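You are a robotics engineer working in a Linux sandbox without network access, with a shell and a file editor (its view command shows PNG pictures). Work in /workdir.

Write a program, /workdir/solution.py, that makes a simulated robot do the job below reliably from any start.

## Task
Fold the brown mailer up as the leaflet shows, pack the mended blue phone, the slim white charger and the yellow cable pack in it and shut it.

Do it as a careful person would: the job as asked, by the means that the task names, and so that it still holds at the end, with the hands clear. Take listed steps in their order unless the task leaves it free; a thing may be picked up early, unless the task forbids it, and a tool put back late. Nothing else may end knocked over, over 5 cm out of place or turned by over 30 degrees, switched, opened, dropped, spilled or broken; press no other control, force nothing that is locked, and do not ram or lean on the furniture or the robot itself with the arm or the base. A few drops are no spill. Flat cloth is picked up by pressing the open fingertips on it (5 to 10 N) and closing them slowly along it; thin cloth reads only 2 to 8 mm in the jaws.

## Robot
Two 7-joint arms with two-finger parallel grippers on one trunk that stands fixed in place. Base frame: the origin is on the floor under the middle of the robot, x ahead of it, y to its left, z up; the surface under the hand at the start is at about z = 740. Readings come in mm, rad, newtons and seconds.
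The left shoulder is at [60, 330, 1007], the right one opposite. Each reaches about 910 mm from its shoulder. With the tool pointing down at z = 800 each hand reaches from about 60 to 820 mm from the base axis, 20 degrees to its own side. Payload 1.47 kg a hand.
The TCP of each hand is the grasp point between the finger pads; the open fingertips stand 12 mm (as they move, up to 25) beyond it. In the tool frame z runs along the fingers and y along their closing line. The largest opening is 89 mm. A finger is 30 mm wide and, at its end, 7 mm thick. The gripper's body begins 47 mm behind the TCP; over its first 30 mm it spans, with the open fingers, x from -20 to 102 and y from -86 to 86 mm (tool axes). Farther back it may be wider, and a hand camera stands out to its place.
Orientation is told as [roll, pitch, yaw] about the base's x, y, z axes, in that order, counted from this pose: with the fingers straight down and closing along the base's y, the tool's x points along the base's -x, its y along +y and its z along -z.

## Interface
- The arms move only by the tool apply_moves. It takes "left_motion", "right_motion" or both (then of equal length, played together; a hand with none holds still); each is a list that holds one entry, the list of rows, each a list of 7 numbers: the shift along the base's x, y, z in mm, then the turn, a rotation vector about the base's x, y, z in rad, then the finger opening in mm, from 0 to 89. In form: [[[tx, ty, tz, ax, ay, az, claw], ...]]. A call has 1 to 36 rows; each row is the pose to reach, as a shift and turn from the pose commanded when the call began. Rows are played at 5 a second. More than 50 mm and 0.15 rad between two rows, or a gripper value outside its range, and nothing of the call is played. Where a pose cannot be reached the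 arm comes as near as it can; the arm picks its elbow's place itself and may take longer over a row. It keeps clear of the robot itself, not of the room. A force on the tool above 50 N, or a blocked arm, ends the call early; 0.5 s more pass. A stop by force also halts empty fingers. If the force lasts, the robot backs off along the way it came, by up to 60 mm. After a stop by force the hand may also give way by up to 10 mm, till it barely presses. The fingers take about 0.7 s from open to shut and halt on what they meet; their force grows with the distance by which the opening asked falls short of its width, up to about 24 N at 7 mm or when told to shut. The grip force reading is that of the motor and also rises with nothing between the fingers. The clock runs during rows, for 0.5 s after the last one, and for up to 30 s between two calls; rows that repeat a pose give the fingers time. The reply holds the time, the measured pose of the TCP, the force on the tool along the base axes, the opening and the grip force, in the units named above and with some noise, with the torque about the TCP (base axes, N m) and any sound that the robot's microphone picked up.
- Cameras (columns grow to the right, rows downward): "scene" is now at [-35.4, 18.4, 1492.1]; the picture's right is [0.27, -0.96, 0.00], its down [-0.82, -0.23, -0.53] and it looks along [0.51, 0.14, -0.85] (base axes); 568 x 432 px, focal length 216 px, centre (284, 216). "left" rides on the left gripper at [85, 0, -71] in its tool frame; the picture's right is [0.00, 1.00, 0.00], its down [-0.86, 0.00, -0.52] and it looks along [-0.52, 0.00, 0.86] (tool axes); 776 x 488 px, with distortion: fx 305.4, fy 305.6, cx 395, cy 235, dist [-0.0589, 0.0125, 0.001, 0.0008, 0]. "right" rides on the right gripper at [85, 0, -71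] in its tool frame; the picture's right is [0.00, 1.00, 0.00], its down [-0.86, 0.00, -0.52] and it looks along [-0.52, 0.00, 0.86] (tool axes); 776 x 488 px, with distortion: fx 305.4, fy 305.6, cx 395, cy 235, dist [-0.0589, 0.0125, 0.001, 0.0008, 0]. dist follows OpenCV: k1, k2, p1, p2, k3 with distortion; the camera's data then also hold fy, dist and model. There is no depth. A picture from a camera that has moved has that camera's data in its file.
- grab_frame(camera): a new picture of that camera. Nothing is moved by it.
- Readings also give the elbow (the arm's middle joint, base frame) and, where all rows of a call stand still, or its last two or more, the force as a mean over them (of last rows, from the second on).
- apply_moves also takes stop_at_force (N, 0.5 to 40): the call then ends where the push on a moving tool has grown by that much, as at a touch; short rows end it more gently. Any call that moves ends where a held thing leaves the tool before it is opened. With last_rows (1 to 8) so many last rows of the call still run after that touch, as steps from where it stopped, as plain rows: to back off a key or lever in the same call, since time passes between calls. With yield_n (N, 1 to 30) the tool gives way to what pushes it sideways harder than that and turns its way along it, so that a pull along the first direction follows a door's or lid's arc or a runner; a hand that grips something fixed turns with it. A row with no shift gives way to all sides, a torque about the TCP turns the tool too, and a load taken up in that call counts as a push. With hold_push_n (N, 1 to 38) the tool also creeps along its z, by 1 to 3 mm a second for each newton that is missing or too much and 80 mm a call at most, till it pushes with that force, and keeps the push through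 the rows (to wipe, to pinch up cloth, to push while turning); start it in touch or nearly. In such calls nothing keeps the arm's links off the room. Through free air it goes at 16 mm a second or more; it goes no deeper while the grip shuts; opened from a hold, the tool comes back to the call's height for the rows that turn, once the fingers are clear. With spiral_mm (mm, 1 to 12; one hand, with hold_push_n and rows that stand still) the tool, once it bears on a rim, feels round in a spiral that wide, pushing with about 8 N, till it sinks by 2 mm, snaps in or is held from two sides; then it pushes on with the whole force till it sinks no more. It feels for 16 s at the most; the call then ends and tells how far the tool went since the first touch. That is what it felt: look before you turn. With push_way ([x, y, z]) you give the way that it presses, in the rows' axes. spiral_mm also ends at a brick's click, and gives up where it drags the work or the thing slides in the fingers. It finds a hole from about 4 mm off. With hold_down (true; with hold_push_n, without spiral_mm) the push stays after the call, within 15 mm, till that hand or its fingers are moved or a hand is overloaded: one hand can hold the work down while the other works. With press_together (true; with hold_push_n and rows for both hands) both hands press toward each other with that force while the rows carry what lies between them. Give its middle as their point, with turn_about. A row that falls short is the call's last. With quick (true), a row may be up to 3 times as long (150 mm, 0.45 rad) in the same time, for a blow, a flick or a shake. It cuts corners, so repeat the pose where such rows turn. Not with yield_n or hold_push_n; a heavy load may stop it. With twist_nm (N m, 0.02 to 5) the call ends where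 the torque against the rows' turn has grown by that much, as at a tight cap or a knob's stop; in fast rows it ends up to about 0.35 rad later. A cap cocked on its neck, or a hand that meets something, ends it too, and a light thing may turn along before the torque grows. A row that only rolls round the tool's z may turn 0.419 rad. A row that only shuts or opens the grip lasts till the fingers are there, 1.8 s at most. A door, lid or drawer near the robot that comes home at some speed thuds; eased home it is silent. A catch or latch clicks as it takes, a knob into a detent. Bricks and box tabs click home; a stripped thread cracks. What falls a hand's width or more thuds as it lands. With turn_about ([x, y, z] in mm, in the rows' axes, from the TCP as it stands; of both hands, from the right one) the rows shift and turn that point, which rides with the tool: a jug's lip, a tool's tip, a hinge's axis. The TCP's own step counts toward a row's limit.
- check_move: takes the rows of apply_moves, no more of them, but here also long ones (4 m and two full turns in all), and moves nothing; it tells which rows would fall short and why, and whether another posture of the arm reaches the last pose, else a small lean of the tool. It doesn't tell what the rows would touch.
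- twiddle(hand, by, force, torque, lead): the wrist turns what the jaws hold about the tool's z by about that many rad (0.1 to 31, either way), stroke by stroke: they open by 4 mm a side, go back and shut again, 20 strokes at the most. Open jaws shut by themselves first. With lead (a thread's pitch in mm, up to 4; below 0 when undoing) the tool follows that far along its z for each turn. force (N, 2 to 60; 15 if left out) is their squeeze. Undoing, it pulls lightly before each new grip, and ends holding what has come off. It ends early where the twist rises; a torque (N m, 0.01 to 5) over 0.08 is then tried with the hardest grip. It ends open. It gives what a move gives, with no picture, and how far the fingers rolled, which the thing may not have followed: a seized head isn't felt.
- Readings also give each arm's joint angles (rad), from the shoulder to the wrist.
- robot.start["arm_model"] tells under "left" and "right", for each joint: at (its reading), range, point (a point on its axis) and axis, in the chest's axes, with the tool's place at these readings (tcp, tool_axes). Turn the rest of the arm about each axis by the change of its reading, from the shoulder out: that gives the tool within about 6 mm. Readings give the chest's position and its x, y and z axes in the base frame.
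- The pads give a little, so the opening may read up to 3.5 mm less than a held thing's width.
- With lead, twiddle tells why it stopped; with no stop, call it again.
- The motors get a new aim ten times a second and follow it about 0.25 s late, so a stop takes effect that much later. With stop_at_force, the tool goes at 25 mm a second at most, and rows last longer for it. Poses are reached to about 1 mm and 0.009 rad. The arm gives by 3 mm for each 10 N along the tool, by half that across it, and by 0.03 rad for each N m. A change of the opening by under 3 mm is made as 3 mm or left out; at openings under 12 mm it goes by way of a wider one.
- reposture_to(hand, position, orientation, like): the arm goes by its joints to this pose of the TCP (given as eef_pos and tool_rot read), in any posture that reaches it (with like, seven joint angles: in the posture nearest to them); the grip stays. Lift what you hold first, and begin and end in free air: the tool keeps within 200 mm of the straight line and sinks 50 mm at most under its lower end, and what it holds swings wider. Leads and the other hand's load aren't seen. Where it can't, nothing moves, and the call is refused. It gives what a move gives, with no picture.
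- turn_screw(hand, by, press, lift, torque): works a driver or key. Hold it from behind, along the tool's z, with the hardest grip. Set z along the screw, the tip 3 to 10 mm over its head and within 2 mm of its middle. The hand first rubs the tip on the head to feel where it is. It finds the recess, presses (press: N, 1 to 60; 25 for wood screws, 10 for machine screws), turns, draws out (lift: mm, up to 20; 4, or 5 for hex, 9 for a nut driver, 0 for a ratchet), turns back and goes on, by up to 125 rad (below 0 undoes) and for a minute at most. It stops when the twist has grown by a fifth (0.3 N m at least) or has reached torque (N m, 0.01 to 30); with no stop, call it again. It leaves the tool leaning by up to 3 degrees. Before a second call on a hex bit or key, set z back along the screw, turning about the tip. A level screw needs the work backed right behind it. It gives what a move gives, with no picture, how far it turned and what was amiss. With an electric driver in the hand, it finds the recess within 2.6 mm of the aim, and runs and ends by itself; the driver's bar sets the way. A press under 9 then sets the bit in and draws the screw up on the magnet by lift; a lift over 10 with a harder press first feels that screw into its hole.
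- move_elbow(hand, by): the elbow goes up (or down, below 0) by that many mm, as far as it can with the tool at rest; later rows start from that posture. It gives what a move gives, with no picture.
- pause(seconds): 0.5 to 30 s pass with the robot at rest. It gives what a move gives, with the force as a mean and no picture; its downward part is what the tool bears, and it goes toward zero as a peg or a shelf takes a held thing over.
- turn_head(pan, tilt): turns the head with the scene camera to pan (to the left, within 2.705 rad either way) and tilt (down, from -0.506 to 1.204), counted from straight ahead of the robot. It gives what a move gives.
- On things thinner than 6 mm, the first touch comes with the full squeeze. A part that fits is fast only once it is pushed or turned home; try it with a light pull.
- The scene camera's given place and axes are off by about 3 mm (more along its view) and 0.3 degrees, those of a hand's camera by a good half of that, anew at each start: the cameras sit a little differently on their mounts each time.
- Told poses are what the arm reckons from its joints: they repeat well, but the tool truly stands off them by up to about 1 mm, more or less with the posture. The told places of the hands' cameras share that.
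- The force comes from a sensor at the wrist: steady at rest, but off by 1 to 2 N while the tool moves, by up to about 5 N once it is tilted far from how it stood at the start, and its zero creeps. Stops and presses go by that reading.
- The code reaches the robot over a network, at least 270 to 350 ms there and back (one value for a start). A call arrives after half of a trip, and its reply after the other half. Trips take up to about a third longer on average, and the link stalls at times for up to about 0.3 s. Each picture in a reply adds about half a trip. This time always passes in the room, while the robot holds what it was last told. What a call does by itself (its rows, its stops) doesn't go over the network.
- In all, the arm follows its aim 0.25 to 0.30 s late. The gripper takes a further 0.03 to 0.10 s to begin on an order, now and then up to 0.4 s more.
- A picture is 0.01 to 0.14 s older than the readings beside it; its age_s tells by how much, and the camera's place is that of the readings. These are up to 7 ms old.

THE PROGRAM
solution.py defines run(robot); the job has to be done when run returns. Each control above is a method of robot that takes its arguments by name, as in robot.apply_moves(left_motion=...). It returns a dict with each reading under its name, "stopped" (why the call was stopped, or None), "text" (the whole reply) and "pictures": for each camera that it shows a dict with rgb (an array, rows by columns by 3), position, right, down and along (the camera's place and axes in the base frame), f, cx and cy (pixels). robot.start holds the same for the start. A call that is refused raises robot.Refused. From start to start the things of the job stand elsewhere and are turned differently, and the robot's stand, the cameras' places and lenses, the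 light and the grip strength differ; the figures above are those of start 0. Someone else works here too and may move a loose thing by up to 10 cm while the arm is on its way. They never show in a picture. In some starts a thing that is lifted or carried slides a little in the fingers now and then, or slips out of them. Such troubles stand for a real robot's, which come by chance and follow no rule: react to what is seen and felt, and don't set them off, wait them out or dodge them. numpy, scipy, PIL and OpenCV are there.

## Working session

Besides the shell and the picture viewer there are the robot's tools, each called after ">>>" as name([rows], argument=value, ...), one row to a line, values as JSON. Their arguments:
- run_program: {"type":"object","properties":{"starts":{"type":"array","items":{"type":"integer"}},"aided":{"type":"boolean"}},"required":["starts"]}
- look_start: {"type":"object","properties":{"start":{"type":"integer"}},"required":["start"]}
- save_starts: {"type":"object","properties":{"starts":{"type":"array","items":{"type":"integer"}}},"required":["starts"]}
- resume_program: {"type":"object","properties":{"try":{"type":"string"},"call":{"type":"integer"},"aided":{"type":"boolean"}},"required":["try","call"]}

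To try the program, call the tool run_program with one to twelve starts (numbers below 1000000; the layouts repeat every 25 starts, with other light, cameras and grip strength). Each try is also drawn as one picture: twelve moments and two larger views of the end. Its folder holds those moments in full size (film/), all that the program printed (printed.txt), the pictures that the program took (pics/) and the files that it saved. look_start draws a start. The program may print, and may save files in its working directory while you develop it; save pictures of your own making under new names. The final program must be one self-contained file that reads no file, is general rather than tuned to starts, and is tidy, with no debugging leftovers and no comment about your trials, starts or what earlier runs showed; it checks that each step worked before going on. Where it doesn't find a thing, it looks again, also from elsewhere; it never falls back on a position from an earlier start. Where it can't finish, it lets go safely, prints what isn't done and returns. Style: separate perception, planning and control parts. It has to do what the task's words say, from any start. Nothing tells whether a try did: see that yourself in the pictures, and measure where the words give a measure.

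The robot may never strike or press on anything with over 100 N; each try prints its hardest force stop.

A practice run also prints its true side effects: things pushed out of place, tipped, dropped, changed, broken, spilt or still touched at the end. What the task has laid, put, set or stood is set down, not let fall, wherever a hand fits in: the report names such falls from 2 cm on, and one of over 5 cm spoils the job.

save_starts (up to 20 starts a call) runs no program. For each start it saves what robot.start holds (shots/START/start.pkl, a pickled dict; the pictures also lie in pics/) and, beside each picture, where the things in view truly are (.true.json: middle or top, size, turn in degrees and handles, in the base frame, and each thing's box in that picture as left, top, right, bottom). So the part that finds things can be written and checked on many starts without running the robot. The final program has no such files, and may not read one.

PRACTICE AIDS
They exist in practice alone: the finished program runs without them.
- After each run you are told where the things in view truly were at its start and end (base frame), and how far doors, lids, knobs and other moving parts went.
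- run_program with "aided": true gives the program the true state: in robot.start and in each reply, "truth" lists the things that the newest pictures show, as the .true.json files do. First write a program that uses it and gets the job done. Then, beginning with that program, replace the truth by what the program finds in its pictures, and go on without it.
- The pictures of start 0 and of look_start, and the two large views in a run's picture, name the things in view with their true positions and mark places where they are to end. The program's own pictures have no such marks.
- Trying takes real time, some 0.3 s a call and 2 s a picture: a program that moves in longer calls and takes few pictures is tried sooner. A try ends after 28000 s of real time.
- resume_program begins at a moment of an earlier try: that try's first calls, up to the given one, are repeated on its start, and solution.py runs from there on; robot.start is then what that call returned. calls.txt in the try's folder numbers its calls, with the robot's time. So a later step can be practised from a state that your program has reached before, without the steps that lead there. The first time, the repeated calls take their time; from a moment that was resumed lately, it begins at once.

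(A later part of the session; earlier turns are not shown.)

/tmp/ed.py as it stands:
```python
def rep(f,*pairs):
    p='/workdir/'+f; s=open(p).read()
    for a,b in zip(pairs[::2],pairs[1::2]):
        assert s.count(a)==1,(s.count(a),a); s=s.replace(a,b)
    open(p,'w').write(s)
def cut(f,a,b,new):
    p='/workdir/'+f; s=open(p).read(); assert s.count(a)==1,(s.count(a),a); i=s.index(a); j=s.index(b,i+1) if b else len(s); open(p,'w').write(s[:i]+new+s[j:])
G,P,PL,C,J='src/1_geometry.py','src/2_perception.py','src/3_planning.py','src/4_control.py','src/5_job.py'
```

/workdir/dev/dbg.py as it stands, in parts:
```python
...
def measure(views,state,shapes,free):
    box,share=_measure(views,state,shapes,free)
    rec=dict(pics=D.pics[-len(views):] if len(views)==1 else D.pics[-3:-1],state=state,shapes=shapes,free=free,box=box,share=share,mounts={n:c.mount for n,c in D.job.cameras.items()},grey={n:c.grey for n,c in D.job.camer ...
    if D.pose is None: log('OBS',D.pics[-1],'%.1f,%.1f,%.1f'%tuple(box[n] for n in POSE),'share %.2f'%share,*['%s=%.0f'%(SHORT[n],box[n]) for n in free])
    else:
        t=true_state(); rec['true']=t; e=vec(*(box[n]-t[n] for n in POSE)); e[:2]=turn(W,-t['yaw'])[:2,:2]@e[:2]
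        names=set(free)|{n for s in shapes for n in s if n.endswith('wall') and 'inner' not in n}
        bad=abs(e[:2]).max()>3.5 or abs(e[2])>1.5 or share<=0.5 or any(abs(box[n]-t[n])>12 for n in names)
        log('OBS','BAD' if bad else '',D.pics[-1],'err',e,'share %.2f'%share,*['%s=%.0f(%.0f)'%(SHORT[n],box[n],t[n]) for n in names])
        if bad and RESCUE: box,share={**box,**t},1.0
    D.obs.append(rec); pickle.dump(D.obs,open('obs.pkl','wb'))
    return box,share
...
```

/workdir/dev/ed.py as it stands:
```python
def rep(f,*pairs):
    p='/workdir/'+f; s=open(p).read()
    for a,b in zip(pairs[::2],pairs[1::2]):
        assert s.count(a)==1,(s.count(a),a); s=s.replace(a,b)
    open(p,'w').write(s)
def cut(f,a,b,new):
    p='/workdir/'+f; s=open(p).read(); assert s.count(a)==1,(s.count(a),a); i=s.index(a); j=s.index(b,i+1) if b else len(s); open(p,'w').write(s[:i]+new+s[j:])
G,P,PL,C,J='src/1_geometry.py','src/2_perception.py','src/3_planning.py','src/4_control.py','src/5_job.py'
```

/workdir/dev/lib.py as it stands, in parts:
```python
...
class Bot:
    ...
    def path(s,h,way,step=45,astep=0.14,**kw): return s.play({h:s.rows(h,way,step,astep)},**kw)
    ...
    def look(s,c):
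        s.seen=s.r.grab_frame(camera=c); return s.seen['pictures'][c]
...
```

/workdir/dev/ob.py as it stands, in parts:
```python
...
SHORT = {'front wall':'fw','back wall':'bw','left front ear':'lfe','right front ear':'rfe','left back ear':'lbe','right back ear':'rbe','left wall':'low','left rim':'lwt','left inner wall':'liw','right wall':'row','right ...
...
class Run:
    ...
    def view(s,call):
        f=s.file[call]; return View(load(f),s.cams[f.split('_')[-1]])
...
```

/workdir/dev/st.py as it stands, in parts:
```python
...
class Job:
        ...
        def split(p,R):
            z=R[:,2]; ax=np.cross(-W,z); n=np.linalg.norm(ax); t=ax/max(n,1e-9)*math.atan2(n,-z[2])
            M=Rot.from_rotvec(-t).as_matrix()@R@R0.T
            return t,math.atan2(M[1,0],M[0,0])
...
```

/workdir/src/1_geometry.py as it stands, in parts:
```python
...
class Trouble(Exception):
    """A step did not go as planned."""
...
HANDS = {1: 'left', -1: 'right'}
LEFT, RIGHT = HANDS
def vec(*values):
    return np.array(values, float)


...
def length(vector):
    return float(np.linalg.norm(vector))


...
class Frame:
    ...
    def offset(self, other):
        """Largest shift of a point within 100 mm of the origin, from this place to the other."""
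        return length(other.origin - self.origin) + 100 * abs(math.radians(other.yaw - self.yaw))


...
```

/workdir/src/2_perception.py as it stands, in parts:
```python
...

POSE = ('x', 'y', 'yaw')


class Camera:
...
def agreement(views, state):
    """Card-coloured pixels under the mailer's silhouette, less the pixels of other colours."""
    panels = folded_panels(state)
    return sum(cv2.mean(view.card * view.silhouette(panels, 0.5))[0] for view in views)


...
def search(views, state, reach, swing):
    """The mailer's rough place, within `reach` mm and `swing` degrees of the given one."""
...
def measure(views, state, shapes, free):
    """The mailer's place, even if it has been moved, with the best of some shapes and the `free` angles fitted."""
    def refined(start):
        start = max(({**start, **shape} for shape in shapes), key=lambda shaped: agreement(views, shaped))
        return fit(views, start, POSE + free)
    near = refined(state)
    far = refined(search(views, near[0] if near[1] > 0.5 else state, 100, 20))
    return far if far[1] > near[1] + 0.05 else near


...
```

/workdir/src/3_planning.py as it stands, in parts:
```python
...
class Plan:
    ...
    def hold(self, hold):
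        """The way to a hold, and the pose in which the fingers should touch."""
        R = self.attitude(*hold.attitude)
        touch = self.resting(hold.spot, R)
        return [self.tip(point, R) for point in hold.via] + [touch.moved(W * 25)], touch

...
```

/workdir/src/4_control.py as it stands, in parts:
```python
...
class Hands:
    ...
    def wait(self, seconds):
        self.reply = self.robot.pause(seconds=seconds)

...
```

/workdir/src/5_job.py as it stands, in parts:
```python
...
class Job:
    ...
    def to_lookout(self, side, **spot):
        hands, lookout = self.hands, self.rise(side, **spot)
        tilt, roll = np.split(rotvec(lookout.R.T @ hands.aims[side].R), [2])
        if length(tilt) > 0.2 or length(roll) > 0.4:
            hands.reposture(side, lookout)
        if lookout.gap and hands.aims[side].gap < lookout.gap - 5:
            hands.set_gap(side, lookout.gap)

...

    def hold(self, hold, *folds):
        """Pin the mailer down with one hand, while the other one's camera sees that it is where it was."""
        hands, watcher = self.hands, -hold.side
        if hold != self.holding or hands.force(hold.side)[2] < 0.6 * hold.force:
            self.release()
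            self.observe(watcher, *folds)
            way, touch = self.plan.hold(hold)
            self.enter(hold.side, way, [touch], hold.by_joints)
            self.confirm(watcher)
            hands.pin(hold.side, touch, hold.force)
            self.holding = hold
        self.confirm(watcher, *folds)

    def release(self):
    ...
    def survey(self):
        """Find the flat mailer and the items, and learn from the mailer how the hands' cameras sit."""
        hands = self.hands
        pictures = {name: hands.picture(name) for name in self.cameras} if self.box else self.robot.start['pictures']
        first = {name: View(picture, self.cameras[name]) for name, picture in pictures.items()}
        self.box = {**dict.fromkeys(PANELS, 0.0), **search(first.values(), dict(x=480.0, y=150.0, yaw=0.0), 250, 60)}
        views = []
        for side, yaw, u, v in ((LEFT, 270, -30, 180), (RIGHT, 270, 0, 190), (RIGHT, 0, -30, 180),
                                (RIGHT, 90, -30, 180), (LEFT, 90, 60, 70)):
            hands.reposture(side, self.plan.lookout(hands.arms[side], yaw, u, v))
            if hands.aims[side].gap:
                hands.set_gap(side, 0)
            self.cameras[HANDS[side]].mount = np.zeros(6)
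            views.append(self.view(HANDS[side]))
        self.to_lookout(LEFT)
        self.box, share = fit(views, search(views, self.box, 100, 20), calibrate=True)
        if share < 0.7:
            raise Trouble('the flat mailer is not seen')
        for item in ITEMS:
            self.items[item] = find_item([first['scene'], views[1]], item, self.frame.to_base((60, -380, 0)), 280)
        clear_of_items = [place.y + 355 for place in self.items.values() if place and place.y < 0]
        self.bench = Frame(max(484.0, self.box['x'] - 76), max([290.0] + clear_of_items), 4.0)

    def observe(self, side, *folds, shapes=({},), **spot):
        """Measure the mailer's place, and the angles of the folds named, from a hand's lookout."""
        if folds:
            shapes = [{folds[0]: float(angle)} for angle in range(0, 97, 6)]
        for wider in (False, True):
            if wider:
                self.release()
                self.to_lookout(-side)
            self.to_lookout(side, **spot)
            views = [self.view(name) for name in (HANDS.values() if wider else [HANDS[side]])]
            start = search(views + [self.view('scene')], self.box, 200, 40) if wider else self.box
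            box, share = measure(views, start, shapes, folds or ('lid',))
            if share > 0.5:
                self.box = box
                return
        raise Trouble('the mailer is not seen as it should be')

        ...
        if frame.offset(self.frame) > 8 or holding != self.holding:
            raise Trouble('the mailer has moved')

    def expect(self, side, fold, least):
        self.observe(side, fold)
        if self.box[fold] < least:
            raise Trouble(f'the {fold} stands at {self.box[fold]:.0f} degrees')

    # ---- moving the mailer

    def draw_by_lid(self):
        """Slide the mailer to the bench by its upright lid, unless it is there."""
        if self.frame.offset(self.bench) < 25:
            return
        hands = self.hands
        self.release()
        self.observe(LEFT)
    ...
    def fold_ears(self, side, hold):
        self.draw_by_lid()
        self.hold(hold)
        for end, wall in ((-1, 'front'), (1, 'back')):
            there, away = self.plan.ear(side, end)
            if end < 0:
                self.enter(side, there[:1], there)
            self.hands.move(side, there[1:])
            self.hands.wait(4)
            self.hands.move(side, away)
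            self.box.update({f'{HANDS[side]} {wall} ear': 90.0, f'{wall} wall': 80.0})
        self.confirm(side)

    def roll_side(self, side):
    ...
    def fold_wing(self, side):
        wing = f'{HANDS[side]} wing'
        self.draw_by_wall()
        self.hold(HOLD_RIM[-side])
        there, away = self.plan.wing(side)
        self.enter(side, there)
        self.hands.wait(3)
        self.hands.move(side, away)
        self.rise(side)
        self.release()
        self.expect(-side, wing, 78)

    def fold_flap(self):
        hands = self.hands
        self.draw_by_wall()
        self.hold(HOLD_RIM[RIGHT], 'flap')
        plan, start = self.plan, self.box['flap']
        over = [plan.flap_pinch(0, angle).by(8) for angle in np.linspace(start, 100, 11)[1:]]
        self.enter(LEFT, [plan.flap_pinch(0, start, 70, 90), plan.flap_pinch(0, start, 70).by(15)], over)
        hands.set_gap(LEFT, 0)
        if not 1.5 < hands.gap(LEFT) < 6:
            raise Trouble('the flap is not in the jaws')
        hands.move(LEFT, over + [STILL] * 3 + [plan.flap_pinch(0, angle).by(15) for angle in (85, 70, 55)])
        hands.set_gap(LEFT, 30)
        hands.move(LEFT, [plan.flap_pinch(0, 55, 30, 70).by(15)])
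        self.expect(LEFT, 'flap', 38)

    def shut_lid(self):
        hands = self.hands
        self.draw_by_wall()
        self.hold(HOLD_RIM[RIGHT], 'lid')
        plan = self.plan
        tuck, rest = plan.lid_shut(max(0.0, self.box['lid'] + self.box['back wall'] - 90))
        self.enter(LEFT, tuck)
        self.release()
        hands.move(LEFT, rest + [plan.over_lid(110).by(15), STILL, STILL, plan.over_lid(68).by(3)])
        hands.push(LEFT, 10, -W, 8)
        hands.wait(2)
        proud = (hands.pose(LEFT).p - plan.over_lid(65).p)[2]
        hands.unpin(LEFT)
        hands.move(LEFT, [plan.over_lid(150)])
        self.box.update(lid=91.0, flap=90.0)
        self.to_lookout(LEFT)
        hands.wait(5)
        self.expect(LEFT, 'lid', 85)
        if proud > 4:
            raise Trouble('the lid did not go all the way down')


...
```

View /tmp/s.png

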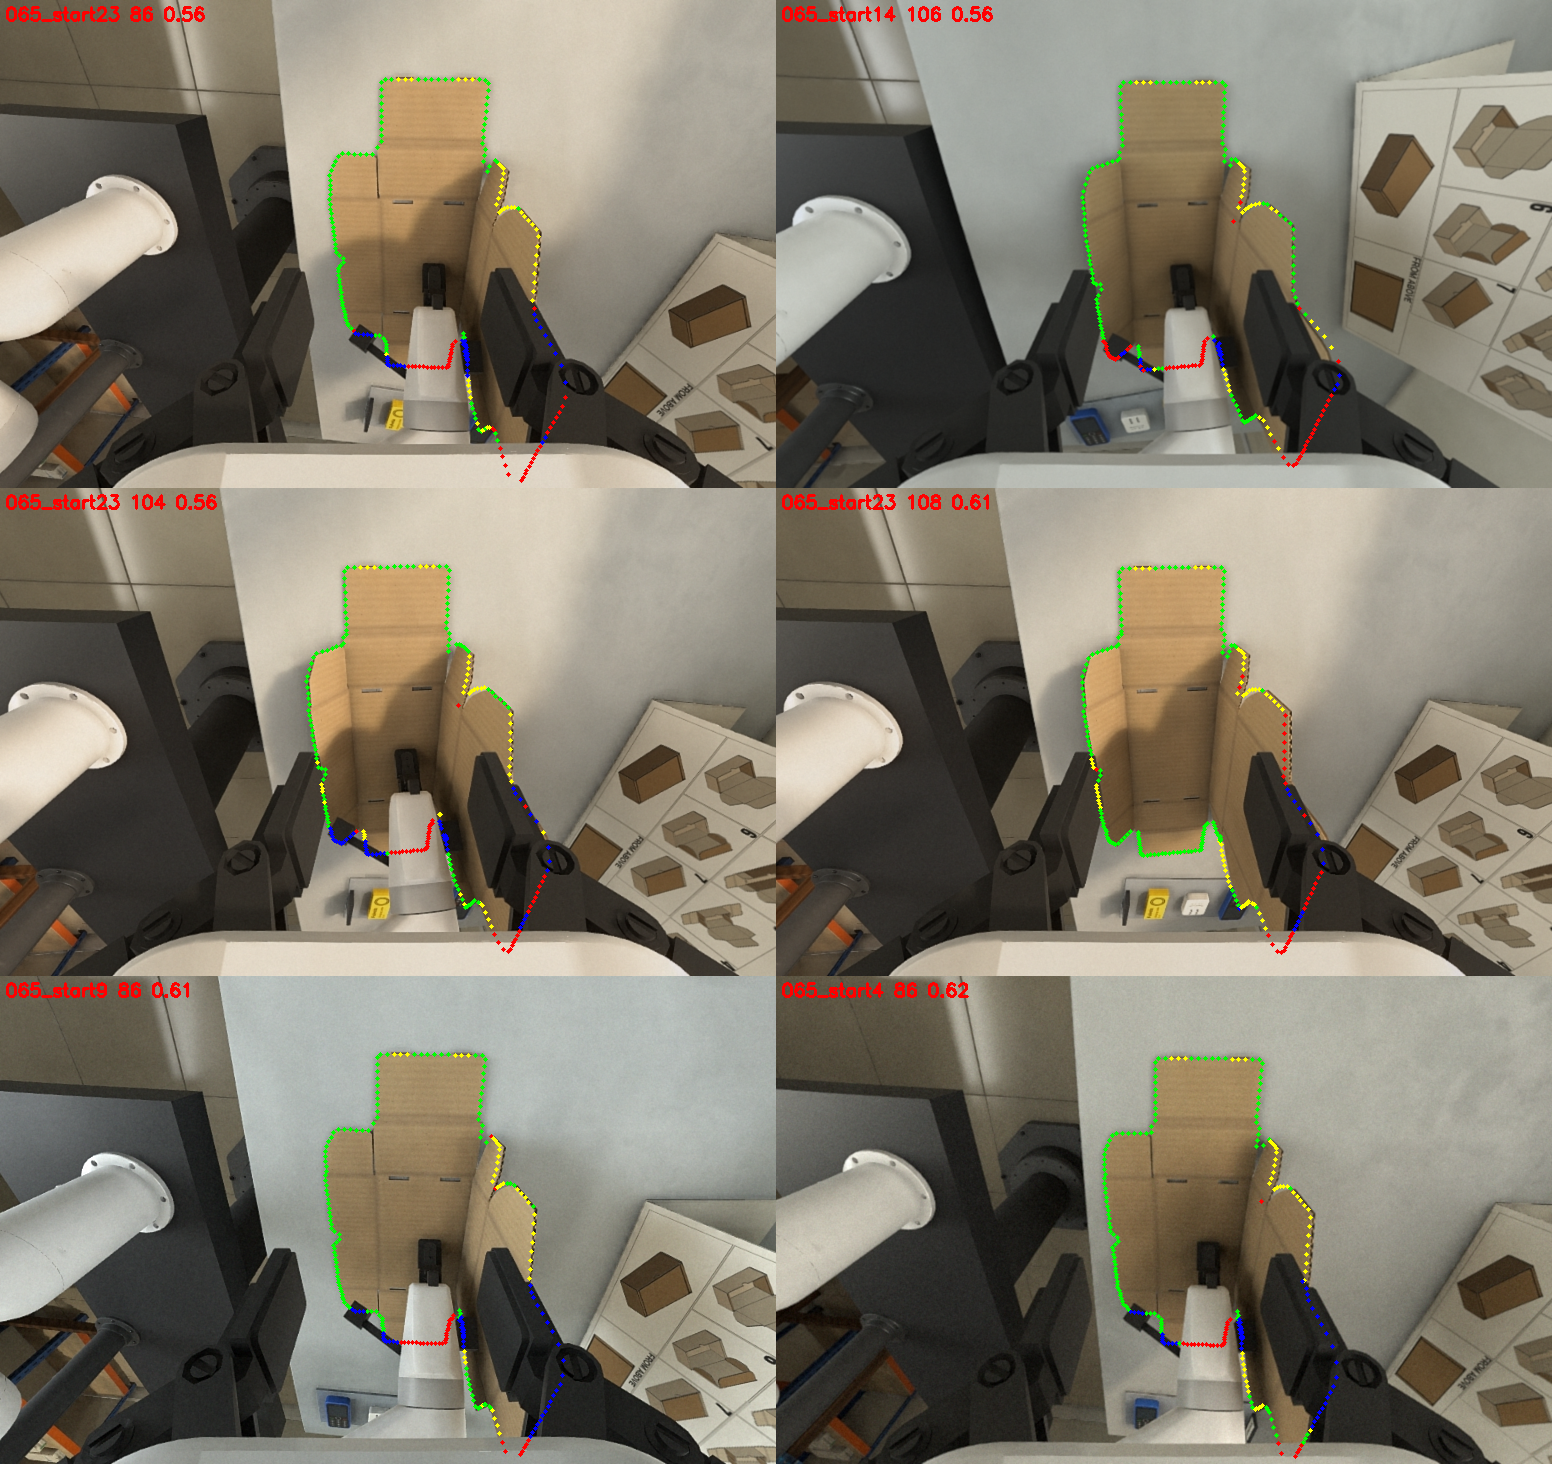

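```bash
cd /workdir && cat > /tmp/a.py <<'E'
from ob import *
import collections
out=collections.defaultdict(list)
for d in sorted(glob.glob('/workdir/runs/065_*')):
    R=Run(os.path.basename(d))
    for o in R.obs:
        f=o['free'][0]
        if f in('lid','back wall'): continue
        if f=='front wall' and o['pics'][-1]%2: continue
        b,s=measure([R.view(o['pics'][-1])],o['state'],o['shapes'],o['free']+('lid',))
        t=o['true']
        out[f,round(t[f]/45)].append((o['box'][f]-t[f],b[f]-t[f],o['share']*100,s*100,length(vec(*(o['box'][n]-t[n] for n in POSE))),length(vec(*(b[n]-t[n] for n in POSE))),b['lid']-t['lid']))
for k,v in out.items():
    v=np.array(v); print(k,len(v),'min',v.min(0),'max',v.max(0))
E
time ./py /tmp/a.py
```

```text
('front wall', 1) 23 min [-3.7 -3.9 56.2 54.3  0.5  0.2 -8.8] max [-1.5 -1.3 81.  80.6  2.2  2.2 -3.4]
('right wing', 2) 11 min [-11.7 -11.1  73.   78.1   0.5   0.6  -0. ] max [ -2.5  -3.2 103.8 101.6   2.8   2.7   1.1]
('left wing', 2) 11 min [-14.2 -14.4  76.5  75.    0.4   0.4  -0. ] max [-3.  -4.7 92.7 98.5  1.8  1.6  1.2]
('flap', 0) 22 min [-4.7 -8.2 73.1 72.7  0.7  0.3 -0.7] max [ 18.1  12.   96.9 102.6   3.    2.9   3.3]
('flap', 1) 11 min [ 8.6  1.6 65.7 81.7  0.5  0.3 -0. ] max [ 16.4   3.5  89.8 106.7   2.9   2.7   2.5]
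('front wall', 0) 22 min [-1.5 -1.7 55.6 62.   0.4  0.4 -8.7] max [ 0.6  0.4 83.  82.9  1.9  1.9 -2.3]
('front wall', 2) 11 min [-3.2 -3.6 63.1 68.7  0.5  0.3 -7.3] max [-1.8 -1.9 71.8 77.   1.5  2.1 -5.2]
real	0m31.012s
user	0m30.647s
sys	0m0.472s
```

```bash
cd /workdir && cat > /tmp/a.py <<'E'
from ob import *
import collections
out=collections.defaultdict(list)
for d in sorted(glob.glob('/workdir/runs/065_*')):
    R=Run(os.path.basename(d))
    for k,o in enumerate(R.obs):
        t=o['true']
        if t['front wall']<70 or t['left wall']>20: continue
        v=R.view(o['pics'][-1]); cam=R.file[o['pics'][-1]].split('_')[-1]
        for side in ('left','right'):
            if t[side+' wall']>20: continue
            for end in ('front','back'):
                n=f'{side} {end} ear'
                a=[agreement([v],{**o['box'],n:x})*1e4 for x in (-10,45,90)]
                out[n,cam,t[n]>45,k if 0 else 0].append((a[2]-a[0],a[2]-a[1],t[n]))
for k,v in sorted(out.items()):
    v=np.array(v); print(k,len(v),'min',v.min(0),'med',np.median(v,0),'max',v.max(0))
E
time ./py /tmp/a.py
```

```text
('left back ear', 'left', False, 0) 24 min [-22.8  -0.8 -12.9] med [-19.5  -0.3 -12.5] max [-16.    0.6 -12.2]
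('left back ear', 'left', True, 0) 96 min [-29.   -1.2  88.4] med [24.1  0.3 89.3] max [33.1  1.6 90.5]
('left back ear', 'right', True, 0) 84 min [-0.6  0.  88.4] med [ 1.   1.4 89.4] max [13.4 14.2 90.5]
('left front ear', 'left', False, 0) 24 min [-11.5  -0.4 -12.9] med [ -6.9  -0.1 -12.6] max [ -1.9   0.3 -12.1]
('left front ear', 'left', True, 0) 96 min [-3.9 -1.3 88.6] med [13.   0.5 89. ] max [22.6  1.1 90.4]
('left front ear', 'right', True, 0) 84 min [ 0.  -1.7 88.7] med [11.7  0.  89.2] max [16.7  0.  90.4]
('right back ear', 'left', False, 0) 36 min [ -3.9  -0.1 -12.8] med [ -1.8   1.4 -12.5] max [  1.3   3.6 -12.1]
('right back ear', 'right', False, 0) 36 min [-30.9  -7.  -12.8] med [-28.7  -5.9 -12.4] max [-25.3  -4.6 -12.1]
('right back ear', 'right', True, 0) 36 min [11.5 -1.2 88.2] med [22.7 -0.1 88.7] max [33.4  1.2 89.7]
('right front ear', 'left', False, 0) 36 min [ -0.8  -0.4 -12.9] med [  0.    0.  -12.6] max [  0.5   0.4 -12. ]
('right front ear', 'right', False, 0) 36 min [ -3.9  -0.3 -12.8] med [ -1.2   0.  -12.6] max [  1.3   0.6 -12. ]
('right front ear', 'right', True, 0) 36 min [10.7 -2.1 88.3] med [12.4 -0.2 89.7] max [23.4  0.7 90.6]
real	0m7.698s
user	0m7.520s
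sys	0m0.232s
```

```bash
cd /workdir && cat > /tmp/a.py <<'E'
from ob import *
for d in sorted(glob.glob('/workdir/runs/065_*')):
    R=Run(os.path.basename(d)); s=''
    for side in ('left','right'):
        o=[o for o in R.obs if o['true'][side+' back ear']>45][0]
        v=R.view(o['pics'][-1])
        for end in ('front','back'):
            n=f'{side} {end} ear'
            a=[agreement([v],{**o['state'],n:x})*1e4 for x in (-12,90)]
            s+=' %s %.0f'%(SHORT[n],a[1]-a[0])
        s+=' fw %.0f bw %.0f(%.0f) |'%(o['true']['front wall'],o['true']['back wall'],o['state']['back wall'])
    print(R.name,s)
E
./py /tmp/a.py
```

```text
065_start1  lfe 24 lbe 33 fw 82 bw 79(80) | rfe 23 rbe 32 fw 81 bw 80(80) |
065_start10  lfe 23 lbe 32 fw 82 bw 78(80) | rfe 23 rbe 34 fw 82 bw 81(80) |
065_start11  lfe 25 lbe 34 fw 81 bw 80(80) | rfe 24 rbe 33 fw 81 bw 80(80) |
065_start12  lfe 24 lbe 33 fw 82 bw 79(80) | rfe 22 rbe 35 fw 81 bw 80(80) |
065_start14  lfe 23 lbe 33 fw 82 bw 80(80) | rfe 23 rbe 31 fw 82 bw 80(80) |
065_start21  lfe 24 lbe 32 fw 83 bw 79(80) | rfe 23 rbe 31 fw 82 bw 80(80) |
065_start23  lfe 22 lbe 33 fw 82 bw 79(80) | rfe 22 rbe 34 fw 81 bw 79(80) |
065_start24  lfe 23 lbe 33 fw 81 bw 80(80) | rfe 22 rbe 33 fw 81 bw 80(80) |
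065_start4  lfe 22 lbe 33 fw 82 bw 78(80) | rfe 24 rbe 35 fw 82 bw 79(80) |
065_start5  lfe 24 lbe 33 fw 81 bw 80(80) | rfe 23 rbe 33 fw 82 bw 80(80) |
065_start8  lfe 23 lbe 32 fw 81 bw 78(80) | rfe 23 rbe 32 fw 82 bw 78(80) |
065_start9  lfe 24 lbe 32 fw 82 bw 79(80) | rfe 21 rbe 33 fw 80 bw 80(80) |
```

```bash
cd /workdir && cat > /tmp/e.py <<'E'
from ed import *
cut(J,"    def observe(","    # ---- moving the mailer",'''    def observe(self, side, fold=None, shapes=({},), wide=False, **spot):
        """Measure the mailer's place from a hand's lookout, with one fold's angle or the best of some shapes.

        If that fails, or if a `wide` look is asked for, all cameras look.
        """
        if fold:
            shapes = [{fold: float(angle)} for angle in range(0, 97, 6)]
        free = (fold or 'lid',) if fold in (None, 'lid', 'back wall') else (fold, 'lid')
        for wider in (False, True)[wide:]:
            if wider:
                self.release()
                self.to_lookout(-side)
            self.to_lookout(side, **spot)
            views = [self.view(name) for name in (HANDS.values() if wider else [HANDS[side]])]
            start = search(views + [self.view('scene')], self.box, 200, 40) if wider else self.box
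            box, share = measure(views, start, shapes, free)
            if share > GOOD_SHARE:
                self.box = box
                return
        raise Trouble('the mailer is not seen as it should be')

    def confirm(self, side, fold=None, **options):
        frame, holding = self.frame, self.holding
        self.observe(side, fold, **options)
        if frame.offset(self.frame) > 8 or holding != self.holding:
            raise Trouble('the mailer has moved')

    def expect(self, side, fold, least):
        self.observe(side, fold)
        if self.box[fold] < least:
            raise Trouble(f'the {fold} stands at {self.box[fold]:.0f} degrees')

''')
rep(J,"def hold(self, hold, *folds):","def hold(self, hold, fold=None):",
"self.observe(watcher, *folds)","self.observe(watcher, fold)","self.confirm(watcher, *folds)","self.confirm(watcher, fold)",
"""        for end, wall in ((-1, 'front'), (1, 'back')):
            there""","""        ears = [f'{HANDS[side]} {wall} ear' for wall in ('front', 'back')]
        for end in (-1, 1):
            there""",
"""            self.box.update({f'{HANDS[side]} {wall} ear': 90.0, f'{wall} wall': 80.0})
        self.confirm(side)
""","""        self.box.update({'front wall': 81.0, 'back wall': 80.0, **dict.fromkeys(ears, 90.0)})
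        self.observe(side, shapes=[dict(zip(ears, angles)) for angles in itertools.product((90.0, -12.0), repeat=2)])
        if min(self.box[ear] for ear in ears) < 90:
            raise Trouble('an ear still stands out')
""",
"self.expect(-side, wing, 78)","self.expect(-side, wing, 72)",
"plan, start = self.plan, self.box['flap']","plan, start = self.plan, self.box['flap'] if self.box['flap'] > 25 else 0.0",
"""        self.to_lookout(LEFT)
        hands.wait(5)
        self.expect(LEFT, 'lid', 85)
        if proud > 4:
            raise Trouble('the lid did not go all the way down')
""","""        hands.wait(5)
        self.observe(LEFT, shapes=[dict(lid=lid, flap=flap) for lid in range(90, -1, -10) for flap in (90, 45)], wide=True)
        if proud > 4 or self.box['lid'] < 84 or self.box['flap'] < 90:
            raise Trouble('the lid is not down with its flap tucked in')
""")
rep(P,"POSE = ('x', 'y', 'yaw')\n","POSE = ('x', 'y', 'yaw')\nGOOD_SHARE = 0.45       # of the mailer's outline that must match, though the hands hide some of it\n",
"near[1] > 0.5","near[1] > GOOD_SHARE")
rep('/workdir/dev/dbg.py',"share<=0.5","share<=GOOD_SHARE")
E
./py /tmp/e.py; ./mk "RESCUE=False"; awk 'length>120' src/*.py
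```

```text
        there += [tip(u, v).by(7) for u, v in ((78, 146), (60, 142), (44, 134), (28, 115), (16, 101), (16, 84), (26, 68))]
        way = [self.pad(side, *spot, outer=True) for spot in ((203, 43, 50, 18), (194, 37, 40, 33), (189, 33.5, 24, 36))]
        self.observe(LEFT, shapes=[dict(lid=lid, flap=flap) for lid in range(90, -1, -10) for flap in (90, 45)], wide=True)
Traceback (most recent call last):
  File "/tmp/e.py", line 62, in <module>
    rep('/workdir/dev/dbg.py',"share<=0.5","share<=GOOD_SHARE")
    ~~~^^^^^^^^^^^^^^^^^^^^^^^^^^^^^^^^^^^^^^^^^^^^^^^^^^^^^^^^
  File "/tmp/ed.py", line 2, in rep
    p='/workdir/'+f; s=open(p).read()
                       ~~~~^^^
FileNotFoundError: [Errno 2] No such file or directory: '/workdir//workdir/dev/dbg.py'
```

>>> run_program(starts=[27,28,31,38,15,16,17,18,19,20,22,32], aided=true)

```text
start 27: the program ran to its end; ended at 1082 s after 440 calls; force stops 0; side effects: none; picture: runs/067_start27/film.png
truly, at the start (base frame, mm): brown mailer middle [437.0, 198.0, 741.0], turned -86.0 degrees; mended blue phone middle [424.0, -132.0, 754.0], turned -5.0 degrees; brown mailer inside top [441.0, 198.0, 743.0], turned -86.0 degrees; slim white charger middle [519.0, -140.0, 754.0], turned -5.0 degrees; yellow cable pack middle [603.0, -147.0, 754.0], turned -95.0 degrees; brown mailer front wall middle [343.0, 192.0, 741.0], turned to 0.0 degrees (shut 90.0, open 0.0); small job board middle [524.0, -140.0, 759.0], turned -95.0 degrees; brown mailer back wall middle [530.0, 205.0, 741.0], turned to -0.0 degrees (shut 90.0, open 0.0); brown mailer left outer wall middle [427.0, 334.0, 741.0], turned to 0.0 degrees (shut 90.0, open 0.0); brown mailer left front ear middle [335.0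, 319.0, 741.0], turned to -0.0 degrees (shut 90.0, open 0.0); brown mailer left wall top middle [424.0, 370.0, 741.0], turned to 0.0 degrees (shut 90.0, open 0.0); brown mailer right outer wall middle [446.0, 63.0, 741.0], turned to 0.0 degrees (shut 90.0, open 0.0); brown mailer right front ear middle [353.0, 64.0, 741.0], turned to -0.0 degrees (shut 90.0, open 0.0); brown mailer left back ear middle [520.0, 332.0, 741.0], turned to 0.0 degrees (shut 90.0, open 0.0); brown mailer right inner wall middle [451.0, -8.0, 741.0], turned to 0.0 degrees (shut 90.0, open 0.0); brown mailer right back ear middle [538.0, 78.0, 741.0], turned to 0.0 degrees (shut 90.0, open 0.0)
truly, at the end (base frame, mm): brown mailer left wall top middle [521.0, 268.0, 807.0], turned to 80.7 degrees (shut 90.0, open 0.0); brown mailer right wall top middle [440.0, 85.0, 807.0], turned to 82.4 degrees (shut 90.0, open 0.0); brown mailer left lid wing middle [518.0, 258.0, 780.0], turned to 94.2 degrees (shut 90.0, open 0.0); brown mailer right lid wing middle [445.0, 93.0, 780.0], turned to 94.3 degrees (shut 90.0, open 0.0); brown mailer left outer wall middle [523.0, 271.0, 774.0], turned to 89.6 degrees (shut 90.0, open 0.0); brown mailer right outer wall middle [438.0, 82.0, 774.0], turned to 89.6 degrees (shut 90.0, open 0.0); brown mailer left inner wall middle [520.0, 264.0, 776.0], turned to 98.6 degrees (shut 90.0, open 0.0); brown mailer right inner wall middle [441.0, 88.0, 775.0], turned to 96.9 degrees (shut 90.0, open 0.0); brown mailer lid middle [481.0, 176.0, 804.0], turned to 91.5 degrees (shut 90.0, open 0.0); brown mailer front wall middle [424.0, 201.0, 774.0], turned to 89.3 degrees (shut 90.0, open 0.0); brown mailer tuck flap middle [427.0, 200.0, 773.0], turned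 to 88.1 degrees (shut 90.0, open 0.0); brown mailer back wall middle [536.0, 151.0, 774.0], turned to 90.7 degrees (shut 90.0, open 0.0); small job board middle [524.0, -140.0, 759.0], turned -95.0 degrees; mailer leaflet middle [869.0, 189.0, 873.0], turned -98.0 degrees
truly, parts that move: brown mailer front wall turns from 90 (shut) to 0 (open) degrees: 0 at the start, 0 to 148.2 on the way, 89.3 at the end; brown mailer back wall turns from 90 (shut) to 0 (open) degrees: -0 at the start, -0 to 148 on the way, 90.7 at the end; brown mailer left outer wall turns from 90 (shut) to 0 (open) degrees: 0 at the start, 0 to 90.4 on the way, 89.6 at the end; brown mailer left front ear turns from 90 (shut) to 0 (open) degrees: -0 at the start, -27.8 to 151.7 on the way, 89.6 at the end; brown mailer left wall top turns from 90 (shut) to 0 (open) degrees: 0 at the start, 0 to 99.6 on the way, 80.7 at the end; brown mailer right outer wall turns from 90 (shut) to 0 (open) degrees: 0 at the start, -0.5 to 90.4 on the way, 89.6 at the end; brown mailer right front ear turns from 90 (shut) to 0 (open) degrees: -0 at the start, -27.8 to 155.1 on the way, 89.5 at the end; brown mailer left back ear turns from 90 (shut) to 0 (open) degrees: 0 at the start, -27.8 to 153.1 on the way, 89.6 at the end
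Could not pack the charger: the charger has moved
Could not pack the charger: the charger had to be slid clear first
The mailer is packed and shut.

start 28: the program ran to its end; ended at 1046 s after 417 calls; force stops 0; side effects: none; picture: runs/067_start28/film.png
truly, at the start (base frame, mm): brown mailer middle [433.0, 171.0, 741.0], turned -75.0 degrees; mended blue phone middle [412.0, -147.0, 754.0], turned -5.0 degrees; brown mailer inside top [437.0, 172.0, 743.0], turned -75.0 degrees; slim white charger middle [507.0, -155.0, 754.0], turned -5.0 degrees; yellow cable pack middle [591.0, -163.0, 754.0], turned -95.0 degrees; brown mailer left back ear middle [490.0, 318.0, 741.0], turned to 0.0 degrees (shut 90.0, open 0.0); brown mailer back wall middle [524.0, 195.0, 741.0], turned to -0.0 degrees (shut 90.0, open 0.0); brown mailer left outer wall middle [398.0, 302.0, 741.0], turned to 0.0 degrees (shut 90.0, open 0.0); brown mailer left wall top middle [389.0, 337.0, 741.0], turned to 0.0 degrees (shut 90.0, open 0.0); brown mailer left lid wing middle [584.0, 331.0, 741.0], turned to 0.0 degrees (shut 90.0, open 0.0); brown mailer lid middle [613.0, 218.0, 741.0], turned to -0.0 degrees (shut 90.0, open 0.0); brown mailer left inner wall middle [380.0, 371.0, 741.0], turned to 0.0 degrees (shut 90.0, open 0.0); small job board middle [512.0, -156.0, 759.0], turned -95.0 degrees; brown mailer left front ear middle [310.0, 270.0, 741.0], turned to -0.0 degrees (shut 90.0, open 0.0); brown mailer front wall middle [342.0, 147.0, 741.0], turned to 0.0 degrees (shut 90.0, open 0.0); brown mailer right back ear middle [555.0, 71.0, 741.0], turned to 0.0 degrees (shut 90.0, open 0.0)
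truly, at the end (base frame, mm): brown mailer middle [480.0, 175.0, 741.0], turned -113.0 degrees; brown mailer right wall top middle [440.0, 83.0, 807.0], turned to 81.4 degrees (shut 90.0, open 0.0); brown mailer left wall top middle [520.0, 267.0, 807.0], turned to 82.3 degrees (shut 90.0, open 0.0); brown mailer right lid wing middle [445.0, 92.0, 780.0], turned to 93.6 degrees (shut 90.0, open 0.0); brown mailer left lid wing middle [516.0, 257.0, 780.0], turned to 95.3 degrees (shut 90.0, open 0.0); brown mailer right outer wall middle [439.0, 80.0, 774.0], turned to 89.6 degrees (shut 90.0, open 0.0); brown mailer left outer wall middle [521.0, 270.0, 774.0], turned to 89.6 degrees (shut 90.0, open 0.0); brown mailer right inner wall middle [442.0, 87.0, 776.0], turned to 97.9 degrees (shut 90.0, open 0.0); brown mailer left inner wall middle [518.0, 264.0, 775.0], turned to 97.0 degrees (shut 90.0, open 0.0); brown mailer lid middle [481.0, 175.0, 804.0], turned to 91.5 degrees (shut 90.0, open 0.0); brown mailer front wall middle [423.0, 200.0, 774.0], turned to 89.4 degrees (shut 90.0, open 0.0); brown mailer tuck flap middle [426.0, 198.0, 773.0], turned to 88.1 degrees (shut 90.0, open 0.0); brown mailer back wall middle [536.0, 151.0, 774.0], turned to 90.7 degrees (shut 90.0, open 0.0); small job board middle [512.0, -156.0, 759.0], turned -95.0 degrees; mailer leaflet middle [835.0, 251.0, 873.0], turned -71.0 degrees
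truly, parts that move: brown mailer left back ear turns from 90 (shut) to 0 (open) degrees: 0 at the start, -27.8 to 153.1 on the way, 89.5 at the end; brown mailer back wall turns from 90 (shut) to 0 (open) degrees: -0 at the start, -0 to 148.1 on the way, 90.7 at the end; brown mailer left outer wall turns from 90 (shut) to 0 (open) degrees: 0 at the start, 0 to 90.4 on the way, 89.6 at the end; brown mailer left wall top turns from 90 (shut) to 0 (open) degrees: 0 at the start, 0 to 98.8 on the way, 82.3 at the end; brown mailer left lid wing turns from 90 (shut) to 0 (open) degrees: 0 at the start, 0 to 165.9 on the way, 95.3 at the end; brown mailer lid turns from 90 (shut) to 0 (open) degrees: -0 at the start, -3.5 to 91.5 on the way, 91.5 at the end; brown mailer left inner wall turns from 90 (shut) to 0 (open) degrees: 0 at the start, 0 to 109.9 on the way, 97 at the end; brown mailer left front ear turns from 90 (shut) to 0 (open) degrees: -0 at the start, -26.5 to 153.7 on the way, 89.5 at the end
The mailer is packed and shut.

start 31: the program ran to its end; ended at 1056 s after 419 calls; force stops 0; side effects: none; picture: runs/067_start31/film.png
truly, at the start (base frame, mm): brown mailer middle [475.0, 199.0, 741.0], turned -99.0 degrees; mended blue phone middle [485.0, -162.0, 754.0], turned -15.0 degrees; brown mailer inside top [479.0, 198.0, 743.0], turned -99.0 degrees; slim white charger middle [576.0, -187.0, 754.0], turned -15.0 degrees; yellow cable pack middle [658.0, -210.0, 754.0], turned -105.0 degrees; brown mailer back wall middle [568.0, 184.0, 741.0], turned to -0.0 degrees (shut 90.0, open 0.0); brown mailer front wall middle [383.0, 213.0, 741.0], turned to 0.0 degrees (shut 90.0, open 0.0); brown mailer left outer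 wall middle [496.0, 333.0, 741.0], turned to 0.0 degrees (shut 90.0, open 0.0); brown mailer left back ear middle [586.0, 310.0, 741.0], turned to 0.0 degrees (shut 90.0, open 0.0); brown mailer left front ear middle [403.0, 339.0, 741.0], turned to -0.0 degrees (shut 90.0, open 0.0); brown mailer left wall top middle [502.0, 369.0, 741.0], turned to 0.0 degrees (shut 90.0, open 0.0); brown mailer right outer wall middle [454.0, 64.0, 741.0], turned to 0.0 degrees (shut 90.0, open 0.0); brown mailer right back ear middle [547.0, 59.0, 741.0], turned to 0.0 degrees (shut 90.0, open 0.0); brown mailer left inner wall middle [507.0, 403.0, 741.0], turned to 0.0 degrees (shut 90.0, open 0.0); brown mailer lid middle [659.0, 170.0, 741.0], turned to -0.0 degrees (shut 90.0, open 0.0); brown mailer right front ear middle [364.0, 87.0, 741.0], turned to -0.0 degrees (shut 90.0, open 0.0)
truly, at the end (base frame, mm): brown mailer left wall top middle [521.0, 268.0, 807.0], turned to 82.6 degrees (shut 90.0, open 0.0); brown mailer right wall top middle [439.0, 85.0, 807.0], turned to 83.9 degrees (shut 90.0, open 0.0); brown mailer left lid wing middle [517.0, 258.0, 780.0], turned to 95.1 degrees (shut 90.0, open 0.0); brown mailer right lid wing middle [444.0, 94.0, 780.0], turned to 95.1 degrees (shut 90.0, open 0.0); brown mailer left outer wall middle [522.0, 271.0, 774.0], turned to 89.6 degrees (shut 90.0, open 0.0); brown mailer right outer wall middle [437.0, 82.0, 774.0], turned to 89.6 degrees (shut 90.0, open 0.0); brown mailer left inner wall middle [519.0, 264.0, 775.0], turned to 96.7 degrees (shut 90.0, open 0.0); brown mailer right inner wall middle [440.0, 88.0, 775.0], turned to 95.4 degrees (shut 90.0, open 0.0); brown mailer lid middle [480.0, 176.0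, 804.0], turned to 91.5 degrees (shut 90.0, open 0.0); brown mailer front wall middle [423.0, 202.0, 774.0], turned to 89.3 degrees (shut 90.0, open 0.0); brown mailer tuck flap middle [426.0, 200.0, 773.0], turned to 88.1 degrees (shut 90.0, open 0.0); brown mailer back wall middle [535.0, 151.0, 774.0], turned to 90.7 degrees (shut 90.0, open 0.0); small job board middle [581.0, -189.0, 759.0], turned -105.0 degrees
truly, parts that move: brown mailer back wall turns from 90 (shut) to 0 (open) degrees: -0 at the start, -0 to 147.7 on the way, 90.7 at the end; brown mailer front wall turns from 90 (shut) to 0 (open) degrees: 0 at the start, 0 to 147.8 on the way, 89.3 at the end; brown mailer left outer wall turns from 90 (shut) to 0 (open) degrees: 0 at the start, 0 to 90.4 on the way, 89.6 at the end; brown mailer left back ear turns from 90 (shut) to 0 (open) degrees: 0 at the start, -27.8 to 153.1 on the way, 89.6 at the end; brown mailer left front ear turns from 90 (shut) to 0 (open) degrees: -0 at the start, -27.7 to 153.6 on the way, 89.5 at the end; brown mailer left wall top turns from 90 (shut) to 0 (open) degrees: 0 at the start, -0.1 to 98.9 on the way, 82.6 at the end; brown mailer right outer wall turns from 90 (shut) to 0 (open) degrees: 0 at the start, -0.5 to 90.4 on the way, 89.6 at the end; brown mailer right back ear turns from 90 (shut) to 0 (open) degrees: 0 at the start, -27.8 to 153 on the way, 89.6 at the end
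The mailer is packed and shut.

start 38: the program ran to its end; ended at 1036 s after 417 calls; force stops 0; side effects: none; picture: runs/067_start38/film.png
truly, at the start (base frame, mm): brown mailer middle [380.0, 162.0, 741.0], turned -122.0 degrees; mended blue phone middle [502.0, -233.0, 754.0], turned 173.0 degrees; brown mailer inside top [384.0, 160.0, 743.0], turned -122.0 degrees; slim white charger middle [408.0, -221.0, 754.0], turned 173.0 degrees; yellow cable pack middle [323.0, -210.0, 754.0], turned 83.0 degrees; small job board middle [403.0, -220.0, 759.0], turned 83.0 degrees; brown mailer back wall middle [460.0, 112.0, 741.0], turned to -0.0 degrees (shut 90.0, open 0.0); brown mailer right lid wing middle [478.0, -35.0, 741.0], turned to 0.0 degrees (shut 90.0, open 0.0); brown mailer lid middle [539.0, 64.0, 741.0], turned to -0.0 degrees (shut 90.0, open 0.0); brown mailer left back ear middle [526.0, 221.0, 741.0], turned to 0.0 degrees (shut 90.0, open 0.0); brown mailer right back ear middle [392.0, 5.0, 741.0], turned to 0.0 degrees (shut 90.0, open 0.0); brown mailer left outer wall middle [452.0, 278.0, 741.0], turned to 0.0 degrees (shut 90.0, open 0.0); brown mailer right outer wall middle [309.0, 47.0, 741.0], turned to 0.0 degrees (shut 90.0, open 0.0); brown mailer left lid wing middle [601.0, 162.0, 741.0], turned to 0.0 degrees (shut 90.0, open 0.0); brown mailer front wall middle [301.0, 212.0, 741.0], turned to 0.0 degrees (shut 90.0, open 0.0); brown mailer right inner wall middle [271.0, -14.0, 741.0], turned to 0.0 degrees (shut 90.0, open 0.0)
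truly, at the end (base frame, mm): brown mailer left wall top middle [522.0, 267.0, 807.0], turned to 81.3 degrees (shut 90.0, open 0.0); brown mailer right wall top middle [441.0, 84.0, 807.0], turned to 82.5 degrees (shut 90.0, open 0.0); brown mailer left lid wing middle [519.0, 258.0, 780.0], turned to 94.0 degrees (shut 90.0, open 0.0); brown mailer right lid wing middle [446.0, 93.0, 780.0], turned to 94.2 degrees (shut 90.0, open 0.0); brown mailer left outer wall middle [524.0, 270.0, 774.0], turned to 89.6 degrees (shut 90.0, open 0.0); brown mailer right outer wall middle [439.0, 81.0, 774.0], turned to 89.6 degrees (shut 90.0, open 0.0); brown mailer left inner wall middle [521.0, 264.0, 776.0], turned to 98.0 degrees (shut 90.0, open 0.0); brown mailer right inner wall middle [442.0, 88.0, 775.0], turned to 96.8 degrees (shut 90.0, open 0.0); brown mailer lid middle [482.0, 176.0, 804.0], turned to 91.5 degrees (shut 90.0, open 0.0); brown mailer front wall middle [425.0, 201.0, 774.0], turned to 89.3 degrees (shut 90.0, open 0.0); brown mailer tuck flap middle [428.0, 200.0, 773.0], turned to 88.1 degrees (shut 90.0, open 0.0); brown mailer back wall middle [537.0, 151.0, 774.0], turned to 90.7 degrees (shut 90.0, open 0.0); small job board middle [403.0, -220.0, 759.0], turned 83.0 degrees
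truly, parts that move: brown mailer back wall turns from 90 (shut) to 0 (open) degrees: -0 at the start, -0 to 147.5 on the way, 90.7 at the end; brown mailer right lid wing turns from 90 (shut) to 0 (open) degrees: 0 at the start, 0 to 163.9 on the way, 94.2 at the end; brown mailer lid turns from 90 (shut) to 0 (open) degrees: -0 at the start, -3.6 to 91.5 on the way, 91.5 at the end; brown mailer left back ear turns from 90 (shut) to 0 (open) degrees: 0 at the start, -27.4 to 153.3 on the way, 89.6 at the end; brown mailer right back ear turns from 90 (shut) to 0 (open) degrees: 0 at the start, -27.4 to 152.2 on the way, 89.6 at the end; brown mailer left outer wall turns from 90 (shut) to 0 (open) degrees: 0 at the start, 0 to 90.4 on the way, 89.6 at the end; brown mailer right outer wall turns from 90 (shut) to 0 (open) degrees: 0 at the start, -0.3 to 90.4 on the way, 89.6 at the end; brown mailer left lid wing turns from 90 (shut) to 0 (open) degrees: 0 at the start, 0 to 164.7 on the way, 94 at the end
The mailer is packed and shut.

start 15: the program ran to its end; ended at 1095 s after 438 calls; force stops 0; side effects: none; picture: runs/067_start15/film.png
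truly, at the start (base frame, mm): brown mailer middle [374.0, 223.0, 741.0], turned -84.0 degrees; mended blue phone middle [599.0, -138.0, 754.0], turned 170.0 degrees; brown mailer inside top [378.0, 223.0, 743.0], turned -84.0 degrees; slim white charger middle [506.0, -122.0, 754.0], turned 170.0 degrees; yellow cable pack middle [422.0, -107.0, 754.0], turned 80.0 degrees; small job board middle [501.0, -121.0, 759.0], turned 80.0 degrees; brown mailer back wall middle [467.0, 233.0, 741.0], turned to -0.0 degrees (shut 90.0, open 0.0); brown mailer front wall middle [280.0, 212.0, 741.0], turned to 0.0 degrees (shut 90.0, open 0.0); brown mailer left outer wall middle [359.0, 358.0, 741.0], turned to 0.0 degrees (shut 90.0, open 0.0); brown mailer right inner wall middle [396.0, 17.0, 741.0], turned to 0.0 degrees (shut 90.0, open 0.0); brown mailer left back ear middle [452.0, 359.0, 741.0], turned to 0.0 degrees (shut 90.0, open 0.0); brown mailer right outer wall middle [388.0, 87.0, 741.0], turned to 0.0 degrees (shut 90.0, open 0.0); brown mailer right back ear middle [480.0, 106.0, 741.0], turned to 0.0 degrees (shut 90.0, open 0.0); brown mailer left wall top middle [355.0, 393.0, 741.0], turned to 0.0 degrees (shut 90.0, open 0.0); brown mailer lid middle [559.0, 243.0, 741.0], turned to -0.0 degrees (shut 90.0, open 0.0); brown mailer left front ear middle [268.0, 339.0, 741.0], turned to -0.0 degrees (shut 90.0, open 0.0)
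truly, at the end (base frame, mm): brown mailer right wall top middle [441.0, 84.0, 807.0], turned to 81.5 degrees (shut 90.0, open 0.0); brown mailer left wall top middle [524.0, 266.0, 807.0], turned to 81.6 degrees (shut 90.0, open 0.0); brown mailer right lid wing middle [446.0, 93.0, 780.0], turned to 94.6 degrees (shut 90.0, open 0.0); brown mailer left lid wing middle [521.0, 257.0, 780.0], turned to 94.1 degrees (shut 90.0, open 0.0); brown mailer right outer wall middle [440.0, 81.0, 774.0], turned to 89.6 degrees (shut 90.0, open 0.0); brown mailer left outer wall middle [526.0, 269.0, 774.0], turned to 89.6 degrees (shut 90.0, open 0.0); brown mailer right inner wall middle [443.0, 87.0, 776.0], turned to 97.8 degrees (shut 90.0, open 0.0); brown mailer left inner wall middle [523.0, 263.0, 775.0], turned to 97.7 degrees (shut 90.0, open 0.0); brown mailer lid middle [483.0, 175.0, 804.0], turned to 91.5 degrees (shut 90.0, open 0.0); brown mailer front wall middle [426.0, 201.0, 774.0], turned to 89.3 degrees (shut 90.0, open 0.0); brown mailer tuck flap middle [429.0, 199.0, 773.0], turned to 88.1 degrees (shut 90.0, open 0.0); brown mailer back wall middle [538.0, 150.0, 774.0], turned to 90.7 degrees (shut 90.0, open 0.0); small job board middle [501.0, -121.0, 759.0], turned 80.0 degrees; mailer leaflet middle [895.0, 267.0, 873.0], turned -73.0 degrees
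truly, parts that move: brown mailer back wall turns from 90 (shut) to 0 (open) degrees: -0 at the start, -0 to 148 on the way, 90.7 at the end; brown mailer front wall turns from 90 (shut) to 0 (open) degrees: 0 at the start, 0 to 148.1 on the way, 89.3 at the end; brown mailer left outer wall turns from 90 (shut) to 0 (open) degrees: 0 at the start, 0 to 90.4 on the way, 89.6 at the end; brown mailer right inner wall turns from 90 (shut) to 0 (open) degrees: 0 at the start, 0 to 108.1 on the way, 97.8 at the end; brown mailer left back ear turns from 90 (shut) to 0 (open) degrees: 0 at the start, -27.8 to 155.6 on the way, 89.5 at the end; brown mailer right outer wall turns from 90 (shut) to 0 (open) degrees: 0 at the start, -0.3 to 90.4 on the way, 89.6 at the end; brown mailer right back ear turns from 90 (shut) to 0 (open) degrees: 0 at the start, -27.8 to 154.2 on the way, 89.6 at the end; brown mailer left wall top turns from 90 (shut) to 0 (open) degrees: 0 at the start, 0 to 98.4 on the way, 81.6 at the end
Could not pack the charger: the charger has moved
Could not pack the charger: the charger had to be slid clear first
The mailer is packed and shut.

start 16: the program ran to its end; ended at 1045 s after 416 calls; force stops 0; side effects: none; picture: runs/067_start16/film.png
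truly, at the start (base frame, mm): brown mailer middle [477.0, 239.0, 741.0], turned -115.0 degrees; mended blue phone middle [651.0, -155.0, 754.0], turned -176.0 degrees; brown mailer inside top [481.0, 238.0, 743.0], turned -115.0 degrees; slim white charger middle [556.0, -160.0, 754.0], turned -176.0 degrees; yellow cable pack middle [471.0, -166.0, 754.0], turned 94.0 degrees; brown mailer right outer wall middle [420.0, 116.0, 741.0], turned to 0.0 degrees (shut 90.0, open 0.0); brown mailer right front ear middle [339.0, 163.0, 741.0], turned to -0.0 degrees (shut 90.0, open 0.0); brown mailer right wall top middle [405.0, 84.0, 741.0], turned to 0.0 degrees (shut 90.0, open 0.0); small job board middle [551.0, -161.0, 759.0], turned 94.0 degrees; brown mailer front wall middle [392.0, 279.0, 741.0], turned to 0.0 degrees (shut 90.0, open 0.0); brown mailer right back ear middle [508.0, 85.0, 741.0], turned to 0.0 degrees (shut 90.0, open 0.0); brown mailer right inner wall middle [390.0, 51.0, 741.0], turned to 0.0 degrees (shut 90.0, open 0.0); brown mailer back wall middle [563.0, 200.0, 741.0], turned to -0.0 degrees (shut 90.0, open 0.0); brown mailer right lid wing middle [598.0, 55.0, 741.0], turned to 0.0 degrees (shut 90.0, open 0.0); brown mailer lid middle [646.0, 161.0, 741.0], turned to 0.0 degrees (shut 90.0, open 0.0); brown mailer left outer wall middle [534.0, 363.0, 741.0], turned to 0.0 degrees (shut 90.0, open 0.0)
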